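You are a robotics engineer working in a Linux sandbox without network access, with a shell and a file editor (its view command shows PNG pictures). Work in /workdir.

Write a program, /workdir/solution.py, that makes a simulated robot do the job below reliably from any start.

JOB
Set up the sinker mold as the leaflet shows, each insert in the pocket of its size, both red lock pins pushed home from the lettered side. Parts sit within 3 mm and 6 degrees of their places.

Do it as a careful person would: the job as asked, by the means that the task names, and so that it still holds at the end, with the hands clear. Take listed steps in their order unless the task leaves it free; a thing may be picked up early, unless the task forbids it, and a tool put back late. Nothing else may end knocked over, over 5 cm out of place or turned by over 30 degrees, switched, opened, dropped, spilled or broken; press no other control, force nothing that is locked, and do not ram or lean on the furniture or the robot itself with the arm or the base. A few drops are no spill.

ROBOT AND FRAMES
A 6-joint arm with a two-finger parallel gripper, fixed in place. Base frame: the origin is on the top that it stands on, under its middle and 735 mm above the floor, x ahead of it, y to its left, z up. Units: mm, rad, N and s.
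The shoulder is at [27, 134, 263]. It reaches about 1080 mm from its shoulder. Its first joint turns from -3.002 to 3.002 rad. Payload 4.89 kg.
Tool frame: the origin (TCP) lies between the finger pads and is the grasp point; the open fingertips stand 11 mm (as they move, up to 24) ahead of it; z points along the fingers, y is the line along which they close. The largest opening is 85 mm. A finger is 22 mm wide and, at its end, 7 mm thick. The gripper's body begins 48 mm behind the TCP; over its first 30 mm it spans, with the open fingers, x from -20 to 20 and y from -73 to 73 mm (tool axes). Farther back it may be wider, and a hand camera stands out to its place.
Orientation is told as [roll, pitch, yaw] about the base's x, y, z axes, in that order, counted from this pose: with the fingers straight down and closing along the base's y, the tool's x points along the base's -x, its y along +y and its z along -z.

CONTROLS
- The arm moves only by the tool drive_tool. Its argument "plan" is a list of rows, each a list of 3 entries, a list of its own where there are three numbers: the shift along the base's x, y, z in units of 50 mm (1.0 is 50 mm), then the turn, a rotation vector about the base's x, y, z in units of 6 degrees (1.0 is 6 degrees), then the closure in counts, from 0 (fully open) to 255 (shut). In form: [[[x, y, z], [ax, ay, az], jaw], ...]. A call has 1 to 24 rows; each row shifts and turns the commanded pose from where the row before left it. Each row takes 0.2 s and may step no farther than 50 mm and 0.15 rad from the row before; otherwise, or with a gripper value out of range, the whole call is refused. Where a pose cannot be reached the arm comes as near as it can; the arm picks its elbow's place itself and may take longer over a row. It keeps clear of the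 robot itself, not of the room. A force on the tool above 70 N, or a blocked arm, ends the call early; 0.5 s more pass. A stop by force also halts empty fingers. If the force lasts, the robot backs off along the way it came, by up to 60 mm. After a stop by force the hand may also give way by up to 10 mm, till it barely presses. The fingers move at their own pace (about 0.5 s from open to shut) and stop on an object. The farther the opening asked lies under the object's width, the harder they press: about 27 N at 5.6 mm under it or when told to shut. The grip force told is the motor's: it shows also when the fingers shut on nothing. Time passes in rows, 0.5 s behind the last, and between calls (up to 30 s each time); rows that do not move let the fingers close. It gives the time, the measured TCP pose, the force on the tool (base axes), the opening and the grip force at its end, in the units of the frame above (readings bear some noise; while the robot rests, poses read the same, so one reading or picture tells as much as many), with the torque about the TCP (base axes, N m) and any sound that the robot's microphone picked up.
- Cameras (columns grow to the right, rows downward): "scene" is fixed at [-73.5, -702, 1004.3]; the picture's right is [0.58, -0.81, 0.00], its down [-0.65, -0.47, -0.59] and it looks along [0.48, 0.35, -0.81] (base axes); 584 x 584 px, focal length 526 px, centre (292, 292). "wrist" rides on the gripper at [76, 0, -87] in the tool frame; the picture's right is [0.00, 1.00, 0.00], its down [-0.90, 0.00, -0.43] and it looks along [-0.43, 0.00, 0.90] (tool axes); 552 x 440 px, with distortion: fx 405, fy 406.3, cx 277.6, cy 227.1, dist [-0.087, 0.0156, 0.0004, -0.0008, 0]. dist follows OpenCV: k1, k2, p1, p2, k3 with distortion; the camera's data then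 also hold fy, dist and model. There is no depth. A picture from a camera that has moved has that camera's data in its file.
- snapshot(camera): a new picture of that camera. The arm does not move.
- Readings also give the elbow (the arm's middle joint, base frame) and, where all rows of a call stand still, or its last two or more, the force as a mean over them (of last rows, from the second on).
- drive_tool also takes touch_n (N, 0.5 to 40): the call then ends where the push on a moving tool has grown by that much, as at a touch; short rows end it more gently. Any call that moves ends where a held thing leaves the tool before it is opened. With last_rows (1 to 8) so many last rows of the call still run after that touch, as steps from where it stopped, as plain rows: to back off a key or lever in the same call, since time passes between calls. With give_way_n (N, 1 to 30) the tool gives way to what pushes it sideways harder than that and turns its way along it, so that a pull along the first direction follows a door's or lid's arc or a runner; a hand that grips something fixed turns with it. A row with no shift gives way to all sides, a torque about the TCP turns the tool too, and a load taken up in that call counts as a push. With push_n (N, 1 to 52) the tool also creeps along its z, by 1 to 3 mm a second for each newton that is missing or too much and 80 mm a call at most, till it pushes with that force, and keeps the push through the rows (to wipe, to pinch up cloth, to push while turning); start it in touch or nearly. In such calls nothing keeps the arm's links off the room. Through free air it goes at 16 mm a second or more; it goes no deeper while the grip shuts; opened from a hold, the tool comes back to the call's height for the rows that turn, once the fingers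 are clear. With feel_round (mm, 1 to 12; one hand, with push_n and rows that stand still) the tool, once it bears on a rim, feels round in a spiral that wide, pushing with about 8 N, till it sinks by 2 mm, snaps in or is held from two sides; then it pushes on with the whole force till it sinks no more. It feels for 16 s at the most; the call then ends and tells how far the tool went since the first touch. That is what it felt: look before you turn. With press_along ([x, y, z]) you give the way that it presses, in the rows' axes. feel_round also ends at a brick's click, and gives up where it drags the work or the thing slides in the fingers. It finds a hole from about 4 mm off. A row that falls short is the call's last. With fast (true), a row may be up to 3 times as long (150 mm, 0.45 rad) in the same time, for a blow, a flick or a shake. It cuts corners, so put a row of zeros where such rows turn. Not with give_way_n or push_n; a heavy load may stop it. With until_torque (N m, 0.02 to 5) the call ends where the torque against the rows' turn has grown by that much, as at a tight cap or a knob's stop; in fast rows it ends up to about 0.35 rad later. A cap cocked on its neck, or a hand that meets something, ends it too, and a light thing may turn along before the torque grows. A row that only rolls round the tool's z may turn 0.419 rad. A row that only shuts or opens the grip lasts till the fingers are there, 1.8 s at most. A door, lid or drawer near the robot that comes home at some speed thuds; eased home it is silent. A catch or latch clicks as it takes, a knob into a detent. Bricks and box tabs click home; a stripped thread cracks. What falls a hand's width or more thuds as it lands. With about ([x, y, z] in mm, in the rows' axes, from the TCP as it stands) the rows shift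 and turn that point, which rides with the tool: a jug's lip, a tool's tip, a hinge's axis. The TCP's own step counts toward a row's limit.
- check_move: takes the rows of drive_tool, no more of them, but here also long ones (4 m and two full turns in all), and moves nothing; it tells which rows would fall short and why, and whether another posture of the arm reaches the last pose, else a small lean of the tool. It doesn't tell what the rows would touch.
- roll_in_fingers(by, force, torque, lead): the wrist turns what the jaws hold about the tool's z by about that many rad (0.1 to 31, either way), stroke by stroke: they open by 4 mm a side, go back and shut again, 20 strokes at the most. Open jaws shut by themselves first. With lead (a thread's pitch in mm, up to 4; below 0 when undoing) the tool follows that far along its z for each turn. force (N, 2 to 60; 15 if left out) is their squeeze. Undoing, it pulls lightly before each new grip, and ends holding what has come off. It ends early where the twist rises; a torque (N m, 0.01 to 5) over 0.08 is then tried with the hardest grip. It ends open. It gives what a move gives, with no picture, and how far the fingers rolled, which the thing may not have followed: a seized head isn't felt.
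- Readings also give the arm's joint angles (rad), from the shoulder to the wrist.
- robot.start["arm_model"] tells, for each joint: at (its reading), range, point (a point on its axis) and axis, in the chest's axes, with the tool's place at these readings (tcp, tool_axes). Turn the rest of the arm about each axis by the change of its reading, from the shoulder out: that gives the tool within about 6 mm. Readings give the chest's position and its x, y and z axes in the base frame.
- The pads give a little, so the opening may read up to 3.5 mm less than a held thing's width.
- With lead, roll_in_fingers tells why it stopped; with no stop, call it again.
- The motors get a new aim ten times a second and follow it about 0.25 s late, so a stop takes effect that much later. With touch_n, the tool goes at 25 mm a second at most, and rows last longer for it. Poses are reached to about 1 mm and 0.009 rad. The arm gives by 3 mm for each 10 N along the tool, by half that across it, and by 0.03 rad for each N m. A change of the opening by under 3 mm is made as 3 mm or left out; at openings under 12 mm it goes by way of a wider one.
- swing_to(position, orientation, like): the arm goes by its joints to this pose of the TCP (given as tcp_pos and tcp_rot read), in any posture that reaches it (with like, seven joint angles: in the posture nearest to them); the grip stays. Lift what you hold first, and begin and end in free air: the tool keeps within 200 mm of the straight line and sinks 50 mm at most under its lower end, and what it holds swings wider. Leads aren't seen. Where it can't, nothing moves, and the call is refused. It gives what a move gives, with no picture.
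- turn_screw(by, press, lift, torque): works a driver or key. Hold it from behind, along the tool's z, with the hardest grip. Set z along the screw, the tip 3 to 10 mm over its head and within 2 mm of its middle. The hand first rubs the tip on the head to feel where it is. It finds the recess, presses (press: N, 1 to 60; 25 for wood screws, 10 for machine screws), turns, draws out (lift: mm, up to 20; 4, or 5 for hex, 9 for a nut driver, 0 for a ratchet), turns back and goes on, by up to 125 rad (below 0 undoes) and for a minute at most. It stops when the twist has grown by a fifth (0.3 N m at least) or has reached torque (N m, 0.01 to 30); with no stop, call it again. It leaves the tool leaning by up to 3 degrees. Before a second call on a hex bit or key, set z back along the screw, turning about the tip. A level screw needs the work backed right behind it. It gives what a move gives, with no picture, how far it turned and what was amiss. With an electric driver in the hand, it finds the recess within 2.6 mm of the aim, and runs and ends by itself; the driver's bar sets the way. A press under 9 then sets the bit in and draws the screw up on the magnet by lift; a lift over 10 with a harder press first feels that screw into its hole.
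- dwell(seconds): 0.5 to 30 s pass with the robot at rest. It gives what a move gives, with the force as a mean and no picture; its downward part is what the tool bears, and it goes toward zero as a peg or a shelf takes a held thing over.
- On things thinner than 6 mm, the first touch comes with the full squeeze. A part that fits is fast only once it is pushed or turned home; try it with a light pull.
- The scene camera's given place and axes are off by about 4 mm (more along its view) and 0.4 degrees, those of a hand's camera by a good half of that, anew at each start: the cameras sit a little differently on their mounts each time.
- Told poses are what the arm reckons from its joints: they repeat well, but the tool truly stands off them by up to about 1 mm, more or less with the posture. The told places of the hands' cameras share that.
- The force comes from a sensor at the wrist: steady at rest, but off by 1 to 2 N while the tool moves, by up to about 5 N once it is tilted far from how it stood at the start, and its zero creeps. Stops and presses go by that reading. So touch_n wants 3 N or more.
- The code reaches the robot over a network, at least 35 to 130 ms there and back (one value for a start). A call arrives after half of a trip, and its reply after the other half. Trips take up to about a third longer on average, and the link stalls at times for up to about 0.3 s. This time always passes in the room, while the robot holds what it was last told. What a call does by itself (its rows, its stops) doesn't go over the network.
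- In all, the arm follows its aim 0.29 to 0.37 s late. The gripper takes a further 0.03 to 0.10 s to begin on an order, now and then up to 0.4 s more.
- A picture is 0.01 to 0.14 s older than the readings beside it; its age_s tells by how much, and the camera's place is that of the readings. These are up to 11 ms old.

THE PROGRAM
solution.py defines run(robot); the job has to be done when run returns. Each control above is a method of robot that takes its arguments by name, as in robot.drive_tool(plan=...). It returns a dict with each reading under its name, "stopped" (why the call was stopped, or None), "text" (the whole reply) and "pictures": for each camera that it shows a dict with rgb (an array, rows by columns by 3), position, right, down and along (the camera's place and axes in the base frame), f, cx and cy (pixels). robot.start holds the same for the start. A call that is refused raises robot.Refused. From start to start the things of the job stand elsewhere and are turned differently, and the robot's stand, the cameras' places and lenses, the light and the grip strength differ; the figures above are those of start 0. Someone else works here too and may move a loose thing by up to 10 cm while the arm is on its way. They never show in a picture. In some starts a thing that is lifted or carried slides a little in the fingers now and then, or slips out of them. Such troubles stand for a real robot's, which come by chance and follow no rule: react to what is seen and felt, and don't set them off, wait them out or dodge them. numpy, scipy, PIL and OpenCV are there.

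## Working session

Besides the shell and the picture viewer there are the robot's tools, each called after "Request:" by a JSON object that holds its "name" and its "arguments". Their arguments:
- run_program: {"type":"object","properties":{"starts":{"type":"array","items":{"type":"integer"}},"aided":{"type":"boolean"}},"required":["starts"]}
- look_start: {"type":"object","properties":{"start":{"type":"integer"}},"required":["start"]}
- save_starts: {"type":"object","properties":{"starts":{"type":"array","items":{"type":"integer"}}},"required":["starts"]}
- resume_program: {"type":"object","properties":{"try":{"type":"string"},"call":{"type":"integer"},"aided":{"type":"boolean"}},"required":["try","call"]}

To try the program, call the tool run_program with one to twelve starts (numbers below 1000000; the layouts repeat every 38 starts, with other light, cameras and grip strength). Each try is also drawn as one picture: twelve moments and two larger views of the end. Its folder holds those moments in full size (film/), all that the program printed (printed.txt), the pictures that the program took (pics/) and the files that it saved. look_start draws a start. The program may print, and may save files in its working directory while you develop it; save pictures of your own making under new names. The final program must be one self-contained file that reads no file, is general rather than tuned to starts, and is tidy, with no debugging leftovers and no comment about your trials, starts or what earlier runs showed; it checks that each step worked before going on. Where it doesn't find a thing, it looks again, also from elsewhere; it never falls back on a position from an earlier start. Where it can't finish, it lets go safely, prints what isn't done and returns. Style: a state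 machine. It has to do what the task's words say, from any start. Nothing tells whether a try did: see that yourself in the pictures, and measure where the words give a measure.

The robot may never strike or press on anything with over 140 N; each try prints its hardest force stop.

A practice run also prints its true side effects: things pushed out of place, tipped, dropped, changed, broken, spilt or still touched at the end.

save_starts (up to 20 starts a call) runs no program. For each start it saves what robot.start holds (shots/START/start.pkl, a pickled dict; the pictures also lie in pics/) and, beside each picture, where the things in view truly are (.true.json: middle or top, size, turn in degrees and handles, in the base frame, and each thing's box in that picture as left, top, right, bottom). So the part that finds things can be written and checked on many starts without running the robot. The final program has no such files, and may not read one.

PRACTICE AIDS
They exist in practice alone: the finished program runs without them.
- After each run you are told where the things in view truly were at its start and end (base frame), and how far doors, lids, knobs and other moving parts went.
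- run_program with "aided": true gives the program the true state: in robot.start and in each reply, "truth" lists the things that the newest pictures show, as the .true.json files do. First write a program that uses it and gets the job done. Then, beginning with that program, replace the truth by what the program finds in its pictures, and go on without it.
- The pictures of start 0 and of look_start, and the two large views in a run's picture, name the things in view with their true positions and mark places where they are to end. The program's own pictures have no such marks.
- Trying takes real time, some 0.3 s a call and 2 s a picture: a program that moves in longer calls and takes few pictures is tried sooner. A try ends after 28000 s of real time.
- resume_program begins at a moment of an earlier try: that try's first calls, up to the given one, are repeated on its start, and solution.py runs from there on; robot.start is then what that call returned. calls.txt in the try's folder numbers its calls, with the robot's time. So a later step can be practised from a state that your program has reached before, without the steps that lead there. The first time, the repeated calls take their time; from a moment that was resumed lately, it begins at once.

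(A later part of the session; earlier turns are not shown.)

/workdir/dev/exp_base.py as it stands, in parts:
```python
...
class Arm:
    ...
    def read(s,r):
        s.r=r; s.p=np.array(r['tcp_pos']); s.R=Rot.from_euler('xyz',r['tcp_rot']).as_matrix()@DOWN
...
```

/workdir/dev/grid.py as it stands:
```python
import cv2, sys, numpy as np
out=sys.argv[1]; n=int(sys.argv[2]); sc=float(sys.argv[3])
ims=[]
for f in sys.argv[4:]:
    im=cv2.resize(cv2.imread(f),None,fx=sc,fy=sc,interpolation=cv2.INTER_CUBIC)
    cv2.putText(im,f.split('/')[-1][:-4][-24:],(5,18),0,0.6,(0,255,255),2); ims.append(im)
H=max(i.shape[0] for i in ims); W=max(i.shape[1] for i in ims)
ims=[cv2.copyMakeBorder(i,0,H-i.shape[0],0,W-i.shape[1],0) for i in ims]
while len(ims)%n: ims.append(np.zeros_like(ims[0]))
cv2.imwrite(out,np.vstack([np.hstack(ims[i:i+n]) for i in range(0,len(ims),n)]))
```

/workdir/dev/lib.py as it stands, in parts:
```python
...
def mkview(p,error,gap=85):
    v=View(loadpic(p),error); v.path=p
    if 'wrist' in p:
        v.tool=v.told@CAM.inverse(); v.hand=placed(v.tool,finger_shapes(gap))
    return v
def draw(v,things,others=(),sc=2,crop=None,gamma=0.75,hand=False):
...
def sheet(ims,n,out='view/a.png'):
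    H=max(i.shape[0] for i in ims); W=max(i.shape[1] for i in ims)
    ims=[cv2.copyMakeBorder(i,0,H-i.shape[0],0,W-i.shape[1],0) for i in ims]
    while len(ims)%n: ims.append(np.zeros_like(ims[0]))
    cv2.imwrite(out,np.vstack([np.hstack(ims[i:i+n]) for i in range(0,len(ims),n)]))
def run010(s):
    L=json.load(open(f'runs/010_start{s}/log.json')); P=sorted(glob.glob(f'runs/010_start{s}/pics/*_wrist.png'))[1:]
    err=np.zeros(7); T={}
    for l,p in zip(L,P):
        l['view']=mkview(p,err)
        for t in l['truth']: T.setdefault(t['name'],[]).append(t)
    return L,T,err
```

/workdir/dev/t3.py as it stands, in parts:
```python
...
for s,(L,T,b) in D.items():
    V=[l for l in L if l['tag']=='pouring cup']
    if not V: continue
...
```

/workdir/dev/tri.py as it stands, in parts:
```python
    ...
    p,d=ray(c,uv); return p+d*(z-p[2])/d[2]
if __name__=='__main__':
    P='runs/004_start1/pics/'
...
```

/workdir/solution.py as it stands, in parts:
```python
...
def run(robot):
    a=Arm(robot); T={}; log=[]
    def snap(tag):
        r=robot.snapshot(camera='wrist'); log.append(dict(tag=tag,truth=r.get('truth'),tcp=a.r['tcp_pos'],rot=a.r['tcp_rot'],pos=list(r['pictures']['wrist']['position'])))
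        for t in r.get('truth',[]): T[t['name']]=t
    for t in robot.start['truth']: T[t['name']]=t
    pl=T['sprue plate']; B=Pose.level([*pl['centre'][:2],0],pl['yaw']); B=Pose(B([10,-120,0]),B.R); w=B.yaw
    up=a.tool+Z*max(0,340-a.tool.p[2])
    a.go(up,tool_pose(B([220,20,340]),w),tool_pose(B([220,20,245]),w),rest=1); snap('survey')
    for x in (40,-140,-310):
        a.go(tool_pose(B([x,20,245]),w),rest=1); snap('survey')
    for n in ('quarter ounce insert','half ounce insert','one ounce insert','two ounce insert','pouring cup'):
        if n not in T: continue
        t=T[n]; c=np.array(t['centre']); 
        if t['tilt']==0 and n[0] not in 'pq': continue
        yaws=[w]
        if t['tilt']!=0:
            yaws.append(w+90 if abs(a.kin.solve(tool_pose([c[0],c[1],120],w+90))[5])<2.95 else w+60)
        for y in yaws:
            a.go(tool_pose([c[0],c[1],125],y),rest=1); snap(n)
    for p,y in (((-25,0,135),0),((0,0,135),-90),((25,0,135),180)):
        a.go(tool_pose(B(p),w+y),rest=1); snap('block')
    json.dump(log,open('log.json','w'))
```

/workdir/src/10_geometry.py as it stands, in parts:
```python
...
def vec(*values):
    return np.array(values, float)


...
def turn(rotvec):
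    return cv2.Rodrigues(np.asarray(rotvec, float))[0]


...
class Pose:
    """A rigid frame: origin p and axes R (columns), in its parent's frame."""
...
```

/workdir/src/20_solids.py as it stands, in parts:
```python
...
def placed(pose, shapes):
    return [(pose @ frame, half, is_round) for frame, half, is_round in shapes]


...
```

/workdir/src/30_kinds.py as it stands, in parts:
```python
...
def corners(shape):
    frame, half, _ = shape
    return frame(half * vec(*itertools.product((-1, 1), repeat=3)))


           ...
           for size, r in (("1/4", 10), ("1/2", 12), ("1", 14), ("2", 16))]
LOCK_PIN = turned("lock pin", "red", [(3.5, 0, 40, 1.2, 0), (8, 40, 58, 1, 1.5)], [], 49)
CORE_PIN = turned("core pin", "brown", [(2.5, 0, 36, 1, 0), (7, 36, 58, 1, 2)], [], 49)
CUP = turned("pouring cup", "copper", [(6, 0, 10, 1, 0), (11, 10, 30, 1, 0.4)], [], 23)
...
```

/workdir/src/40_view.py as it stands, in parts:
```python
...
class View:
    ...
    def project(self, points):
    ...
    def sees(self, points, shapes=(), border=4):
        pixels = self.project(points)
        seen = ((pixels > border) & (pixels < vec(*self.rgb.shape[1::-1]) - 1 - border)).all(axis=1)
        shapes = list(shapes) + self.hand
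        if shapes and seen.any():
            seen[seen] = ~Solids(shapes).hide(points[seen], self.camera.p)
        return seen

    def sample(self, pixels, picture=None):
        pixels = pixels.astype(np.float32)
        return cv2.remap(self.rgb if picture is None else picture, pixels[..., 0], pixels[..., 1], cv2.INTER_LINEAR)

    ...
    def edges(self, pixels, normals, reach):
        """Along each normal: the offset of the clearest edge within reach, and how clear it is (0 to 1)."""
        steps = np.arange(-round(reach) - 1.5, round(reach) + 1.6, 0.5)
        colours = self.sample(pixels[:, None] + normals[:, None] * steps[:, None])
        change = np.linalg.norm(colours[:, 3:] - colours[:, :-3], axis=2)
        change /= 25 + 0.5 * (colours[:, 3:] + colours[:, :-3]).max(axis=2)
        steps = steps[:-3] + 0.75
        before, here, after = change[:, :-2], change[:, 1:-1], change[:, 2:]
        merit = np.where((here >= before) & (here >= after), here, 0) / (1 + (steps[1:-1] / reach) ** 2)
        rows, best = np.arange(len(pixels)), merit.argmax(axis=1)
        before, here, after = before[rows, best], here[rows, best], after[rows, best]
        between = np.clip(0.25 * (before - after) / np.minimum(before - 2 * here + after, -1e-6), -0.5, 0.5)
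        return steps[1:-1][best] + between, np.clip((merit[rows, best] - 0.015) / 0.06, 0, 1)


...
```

```bash
cd /workdir; python - <<'E'
import re
p='src/40_view.py'; s=open(p).read()
s=s.replace('''        change /= 25 + 0.5 * (colours[:, 3:] + colours[:, :-3]).max(axis=2)
        steps = steps[:-3] + 0.75
        before, here, after = change[:, :-2], change[:, 1:-1], change[:, 2:]
        merit = np.where((here >= before) & (here >= after), here, 0) / (1 + (steps[1:-1] / reach) ** 2)
''','''        light = 25 + 0.5 * (colours[:, 4:-1] + colours[:, 1:-4]).max(axis=2)
        steps = steps[1:-4] + 0.75
        before, here, after = change[:, :-2], change[:, 1:-1], change[:, 2:]
        merit = np.where((here >= before) & (here >= after), here / light, 0) / (1 + (steps / reach) ** 2)
''').replace("return steps[1:-1][best] + between","return steps[best] + between")
open(p,'w').write(s)
E
python dev/t3.py
cat > dev/t4.py <<'E'
import sys; sys.path.insert(0,'dev')
from lib import *
from PIL import Image
NAME={'quarter ounce insert':INSERTS[0],'half ounce insert':INSERTS[1],'one ounce insert':INSERTS[2],'two ounce insert':INSERTS[3],'pouring cup':CUP,'core pin':CORE_PIN,'lock pin':LOCK_PIN}
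ims=[]
for s in (5,6,12,17,19,22,23,26,28,29,33):
    L,T,err=run010(s); im=np.zeros((330,420,3),np.uint8); ref=[]
    for l in L[:4]:
        v=l['view']; f=np.log(v.rgb+6); ab=np.dstack([f[...,0]-f[...,1],f[...,1]-f[...,2],f[...,1]]); g=(ab[...,0]<-.03)&(ab[...,1]>.2); ref.append(np.median(ab[g],axis=0)); l['ab']=ab
    print(s,np.round(ref,2).tolist())
    def put(ab,c):
        ab=ab.reshape(-1,3); x=np.clip((ab[:,0]+.4)*200,0,419).astype(int); y=np.clip(329-(ab[:,1]+.3)*150,0,329).astype(int); im[y,x]=c
    for l in L[:4]:
        m=np.ones(l['ab'].shape[:2],np.uint8)
        for t in l['truth']:
            if t['name'] in NAME or 'rag' in t['name']: cv2.circle(m,tuple(l['view'].project(np.array([t['centre']]))[0].astype(int)),45 if t['name'] in NAME else 140,0,-1)
        put(l['ab'][m>0][::3],(110,110,110))
    for l in L[:4]:
        for t in l['truth']:
            if t['name'] not in NAME: continue
            k=NAME[t['name']]; c=np.array(t['centre'])
            if k is CORE_PIN: c=c+Z*20
            if k is LOCK_PIN: c=c+turn(Z*math.radians(t['yaw']))@(-20*Y)
            if not l['view'].sees(c[None],border=20)[0]: continue
            m=np.zeros(l['ab'].shape[:2],np.uint8); cv2.circle(m,tuple(l['view'].project(c[None])[0].astype(int)),int(k.width*.35),1,-1)
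            put(l['ab'][m>0],dict(brass=(0,255,255),copper=(0,128,255),red=(0,0,255),brown=(255,100,100))[k.colour])
    for a in (0,.5,1): cv2.line(im,(int((a+.4)*200),0),(int((a+.4)*200),329),(0,70,0)); cv2.line(im,(0,int(329-(a+.3)*150)),(419,int(329-(a+.3)*150)),(0,70,0))
    cv2.putText(im,str(s),(380,20),0,.6,(255,255,255)); ims.append(im)
sheet(ims,4)
E
python dev/t4.py
```

```text
{'rs': np.float64(5.9), 'zs': np.float64(9.4), 'cs': np.float64(0.55), 'rb': np.float64(11.25), 'L': np.float64(29.25), 'cb': np.float64(1.45), 'ct': np.float64(-0.2)} 0.7986331598141194 0.5887348882867331
{'rim': np.float64(9.4)} 0.5834691010103589 0.48098117304944815
{'rs': np.float64(3.05), 'zs': np.float64(40.3), 'cs': np.float64(1.2), 'rb': np.float64(7.9), 'L': np.float64(58.0), 'cb': np.float64(1.0), 'ct': np.float64(1.5)} 0.6753302247188452 0.5869272930238103
{'rs': np.float64(2.5), 'zs': np.float64(35.4), 'cs': np.float64(3.1), 'rb': np.float64(6.8), 'L': np.float64(58.0), 'cb': np.float64(1.0), 'ct': np.float64(2.0)} 0.5875195933230679 0.5305988098186043
5 [[-0.05000000074505806, 0.4000000059604645, 4.980000019073486], [-0.05000000074505806, 0.38999998569488525, 4.96999979019165], [-0.05000000074505806, 0.36000001430511475, 4.989999771118164], [-0.05000000074505806, 0.3700000047683716, 5.130000114440918]]
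6 [[-0.05000000074505806, 0.41999998688697815, 4.739999771118164], [-0.05000000074505806, 0.41999998688697815, 4.53000020980835], [-0.05000000074505806, 0.38999998569488525, 4.71999979019165], [-0.05000000074505806, 0.4099999964237213, 4.670000076293945]]
12 [[-0.05999999865889549, 0.36000001430511475, 5.070000171661377], [-0.05999999865889549, 0.36000001430511475, 4.889999866485596], [-0.07000000029802322, 0.33000001311302185, 4.909999847412109], [-0.07000000029802322, 0.33000001311302185, 4.869999885559082]]
17 [[-0.09000000357627869, 0.36000001430511475, 4.800000190734863], [-0.09000000357627869, 0.3799999952316284, 4.710000038146973], [-0.09000000357627869, 0.3400000035762787, 4.78000020980835], [-0.09000000357627869, 0.3400000035762787, 4.840000152587891]]
19 [[-0.029999999329447746, 0.3799999952316284, 4.909999847412109], [-0.029999999329447746, 0.41999998688697815, 4.75], [-0.029999999329447746, 0.4000000059604645, 4.849999904632568], [-0.029999999329447746, 0.38999998569488525, 4.949999809265137]]
22 [[-0.07000000029802322, 0.3700000047683716, 4.679999828338623], [-0.07000000029802322, 0.3700000047683716, 4.619999885559082], [-0.05999999865889549, 0.3499999940395355, 4.690000057220459], [-0.05999999865889549, 0.3499999940395355, 4.760000228881836]]
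23 [[-0.03999999910593033, 0.3700000047683716, 4.840000152587891], [-0.03999999910593033, 0.41999998688697815, 4.590000152587891], [-0.029999999329447746, 0.4099999964237213, 4.690000057220459], [-0.029999999329447746, 0.4000000059604645, 4.699999809265137]]
26 [[-0.05000000074505806, 0.3100000023841858, 4.96999979019165], [-0.03999999910593033, 0.3400000035762787, 4.820000171661377], [-0.03999999910593033, 0.2800000011920929, 4.96999979019165], [-0.03999999910593033, 0.2800000011920929, 5.079999923706055]]
28 [[-0.05000000074505806, 0.4099999964237213, 4.679999828338623], [-0.03999999910593033, 0.38999998569488525, 4.679999828338623], [-0.03999999910593033, 0.3700000047683716, 4.71999979019165], [-0.05000000074505806, 0.3700000047683716, 4.880000114440918]]
29 [[-0.09000000357627869, 0.3700000047683716, 4.829999923706055], [-0.09000000357627869, 0.3700000047683716, 4.739999771118164], [-0.09000000357627869, 0.3400000035762787, 4.769999980926514], [-0.09000000357627869, 0.3499999940395355, 4.730000019073486]]
33 [[-0.07000000029802322, 0.4399999976158142, 4.730000019073486], [-0.05999999865889549, 0.4300000071525574, 4.75], [-0.05999999865889549, 0.4099999964237213, 4.710000038146973], [-0.07000000029802322, 0.4099999964237213, 4.789999961853027]]
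```

View /workdir/view/a.png

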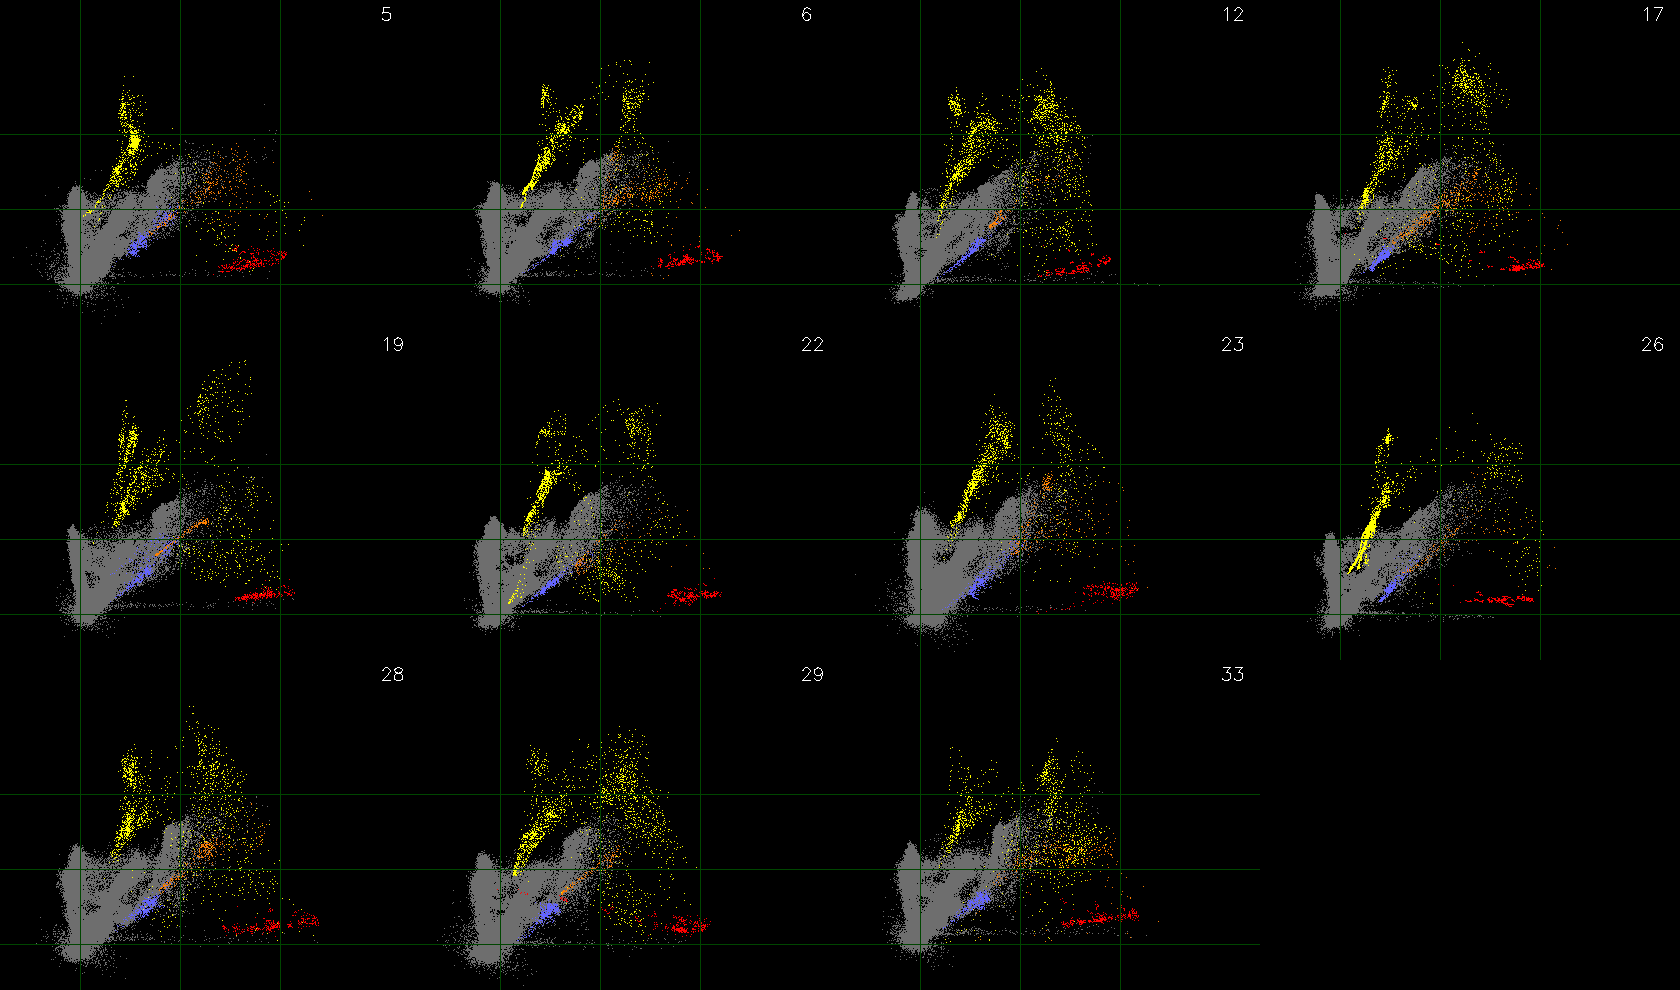

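```bash
cd /workdir; cat > dev/t5.py <<'E'
import sys; sys.path.insert(0,'dev')
from lib import *
def masks(v):
    r,g,b=np.log(v.rgb+6).transpose(2,0,1); x,y=r-g,g-b
    return dict(brass=(y-1.1*x>0.47)&(x>0.07), copper=(x>0.2)&(y<1.05*x)&(y>0.42*x), red=(x>0.45)&(y<0.38*x), green=(x<0.02)&(y>0.15)&(y-x>.25))
ims=[]
for s,ks in ((5,(0,2,5)),(12,(0,3,6)),(23,(1,2,5)),(28,(0,2,3)),(17,(0,1,2)),(26,(0,1,3))):
    L,T,err=run010(s)
    for k in ks:
        v=L[k]['view']; im=(cv2.imread(v.path,0)[...,None]*[.6,.6,.6]).astype(np.uint8)
        for n,m in masks(v).items(): im[m]=dict(brass=(0,255,255),copper=(255,120,120),red=(0,0,255),green=(0,90,0))[n]
        ims.append(cv2.resize(im,None,fx=.6,fy=.6,interpolation=cv2.INTER_AREA))
sheet(ims,6)
E
python dev/t5.py
```

```text
(no output)
```

View /workdir/view/a.png

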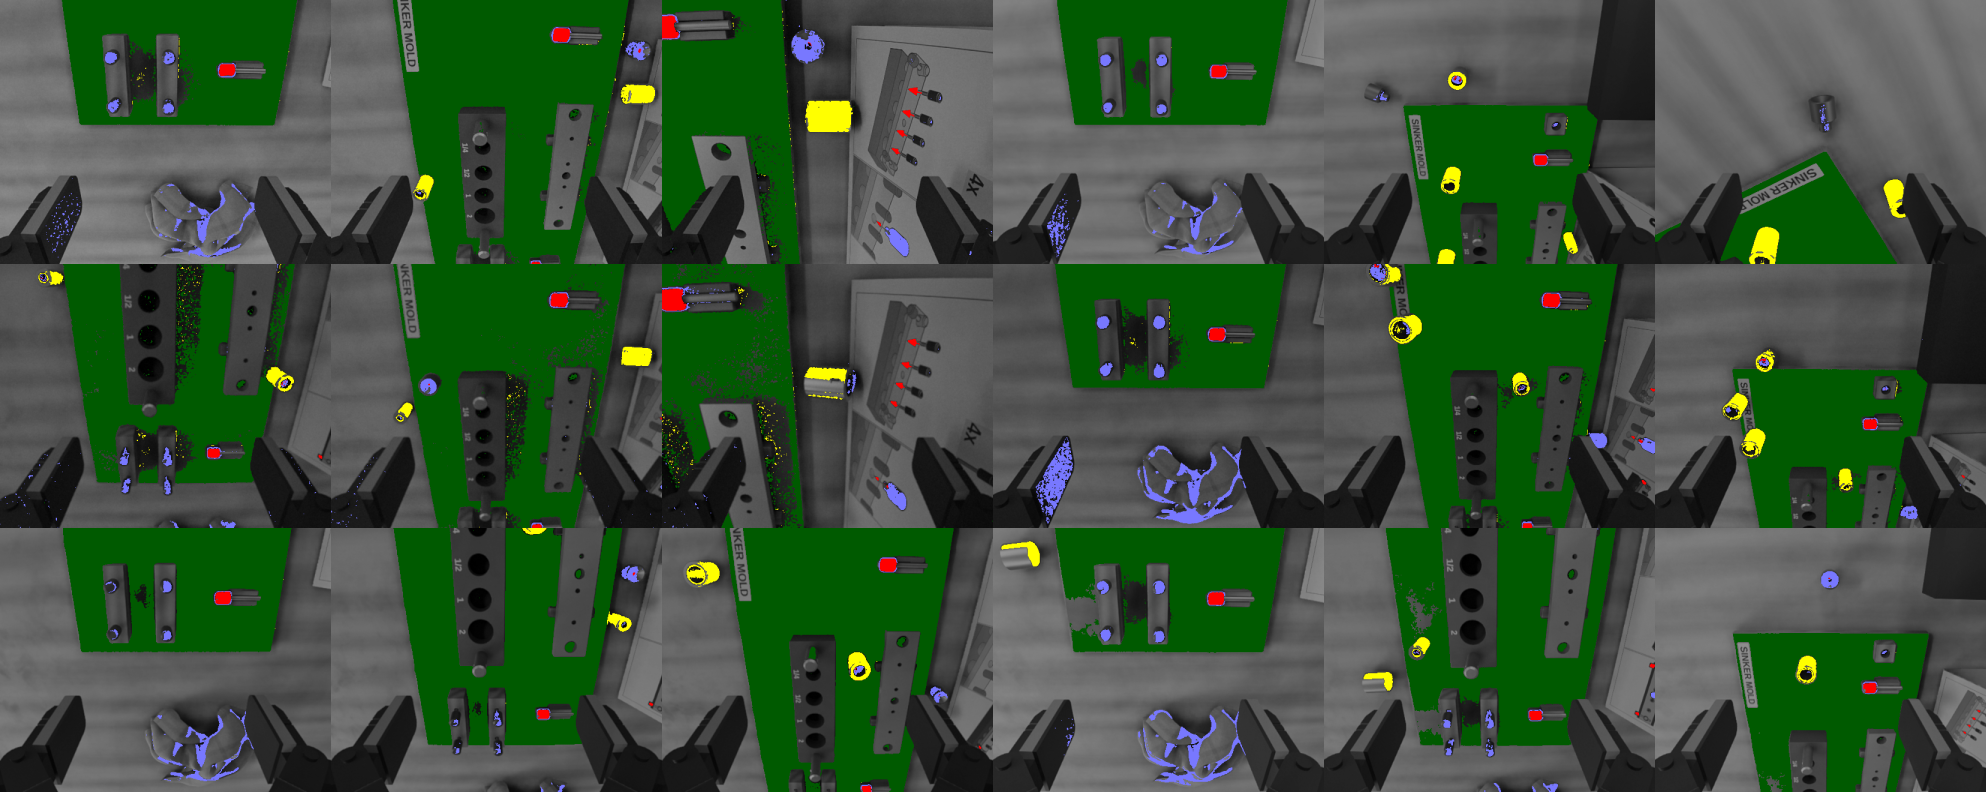

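```bash
cd /workdir; ls runs/004_start1/pics/*.png | wc -l; python dev/grid.py view/a.png 4 0.8 shots/19/pics/000_scene.png shots/18/pics/000_scene.png shots/6/pics/000_scene.png shots/26/pics/000_scene.png shots/20/pics/000_scene.png shots/2/pics/000_wrist.png shots/3/pics/000_wrist.png shots/21/pics/000_wrist.png 2>&1 | tail -1; ls shots/19 shots/19/pics
```

```text
18
shots/19:
pics
start.pkl

shots/19/pics:
000_scene.json
000_scene.png
000_scene.true.json
000_wrist.json
000_wrist.png
000_wrist.true.json
```

View /workdir/view/a.png

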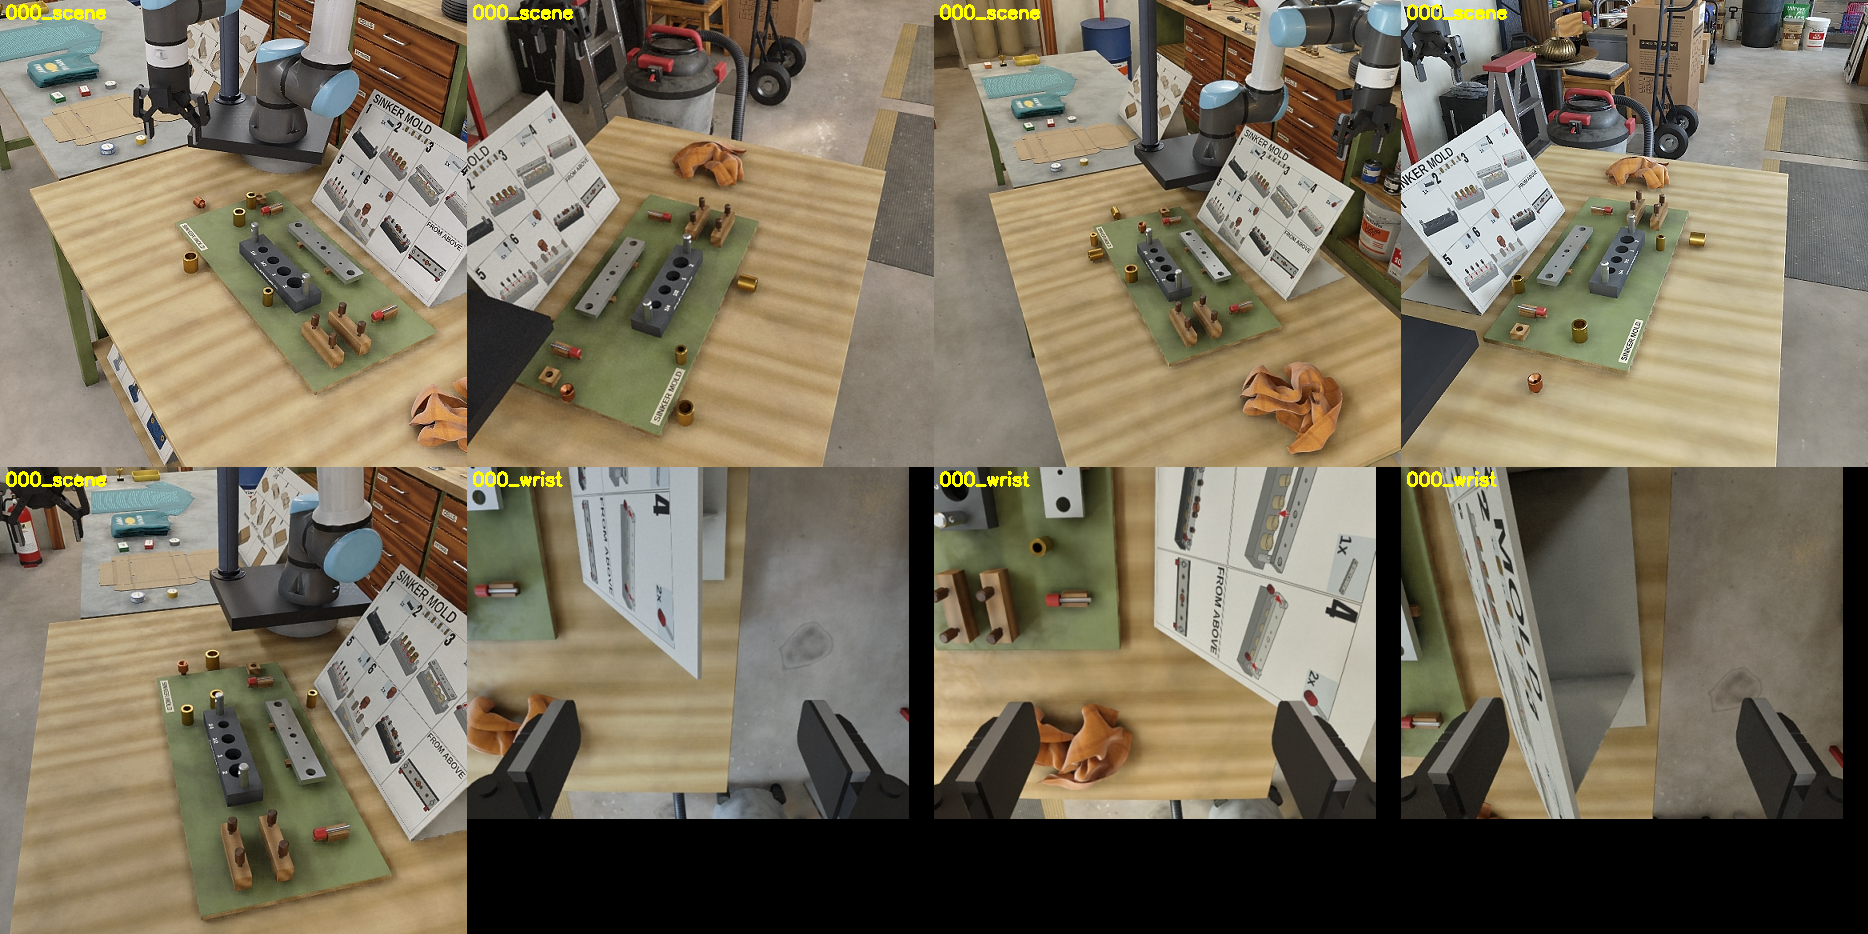

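```bash
cd /workdir; cat > dev/t6.py <<'E'
import sys; sys.path.insert(0,'dev')
from lib import *
def rect(v,frame,xr,yr,z,sc,grid=50):
    xs=np.arange(xr[0],xr[1],1/sc); ys=np.arange(yr[1],yr[0],-1/sc); gx,gy=np.meshgrid(xs,ys)
    uv=v.project(frame(np.c_[gx.ravel(),gy.ravel(),np.full(gx.size,z)])).reshape(*gx.shape,2)
    im=(255*(v.sample(uv,cv2.imread(v.path))/255.)**.6).astype(np.uint8)
    for x in range(-1000,1000,grid):
        if xr[0]<x<xr[1]: u=int((x-xr[0])*sc); im[::4,u]=(0,0,255); cv2.putText(im,str(x),(u,12),0,.35,(0,255,255))
        if yr[0]<x<yr[1]: u=int((yr[1]-x)*sc); im[u,::4]=(0,0,255); cv2.putText(im,str(x),(0,u),0,.35,(0,255,255))
    return im
if __name__=='__main__':
    ims=[rect(mkview(f'shots/{s}/pics/000_scene.png',np.zeros(7)),Pose(),(-350,300),(-400,250),z,.9) for z in (120,) for s in (19,20,6,0,26,18)]
    sheet(ims,3)
E
python dev/t6.py
```

```text
(no output)
```

View /workdir/view/a.png

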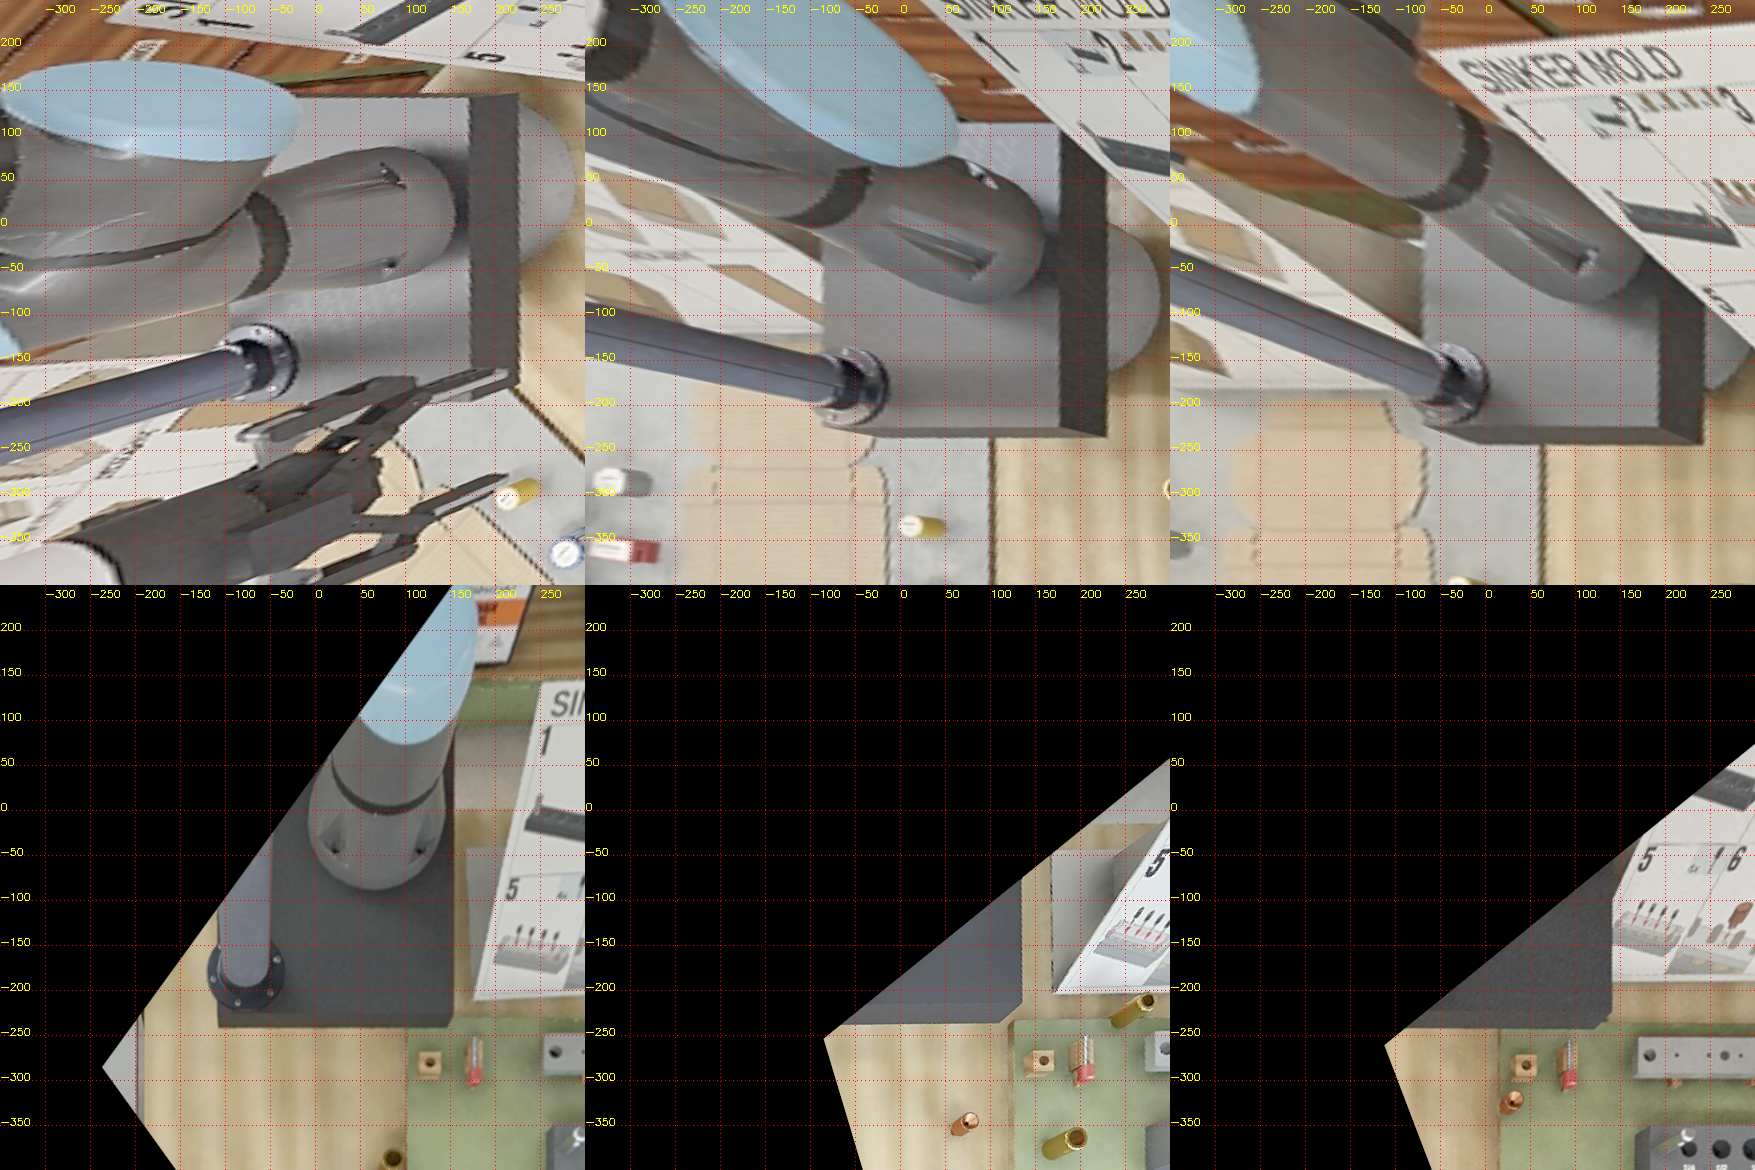

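```bash
cd /workdir; cat > dev/t7.py <<'E'
import sys; sys.path.insert(0,'dev')
from lib import *
err=vec(-0.97,1.57,-1.48,0.23,0.43,-0.53,-0.08)
B=Pose((494.3,-346.3+35,0))
FIX=[box((170,190),(-90,5),(12,42)),box((225,245),(-90,5),(12,42)),box((-210,-190),(66,104),(12,27)),box((190,210),(66,104),(12,27)),box((-65,-55),(60,110),(12,22)),box((35,45),(60,110),(12,22)),box((-264,-236),(66,94),(12,32))]
FIX=eval(sys.argv[1]) if len(sys.argv)>1 else FIX
ims=[]
for f,g in (('008_start1/pics/229',28),('008_start1/pics/319',28),('008_start1/pics/169',30),('008_start1/pics/376',30),('008_start1/pics/357',22),('008_start1/pics/199',30)):
    v=mkview(f'runs/{f}_wrist.png',err,g); im=draw(v,[],sc=1.15)
    for s in placed(B,FIX+[box((-280,280),(-140,140),(0,12))]):
        c=corners(s)
        for a,b in itertools.combinations(range(8),2):
            if bin(a^b).count('1')==1:
                P=np.linspace(c[a],c[b],int(np.linalg.norm(c[a]-c[b])/1.5)+2)
                for u in v.project(P[v.sees(P,[s])]): cv2.circle(im,tuple(np.round((u+.5)*1.15-.5).astype(int)),0,(255,0,255),-1)
    ims.append(im)
sheet(ims,3)
E
python dev/t7.py "[box((160,200),(-74,-74),(12,12))][:0]+[box((168,192),(-91,3),(12,42)),box((223,247),(-91,3),(12,42)),box((-210,-190),(66,104),(12,27)),box((190,210),(66,104),(12,27)),box((-65,-55),(60,110),(12,22)),box((35,45),(60,110),(12,22)),box((-264,-236),(66,94),(12,32))]"
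```

```text
(no output)
```

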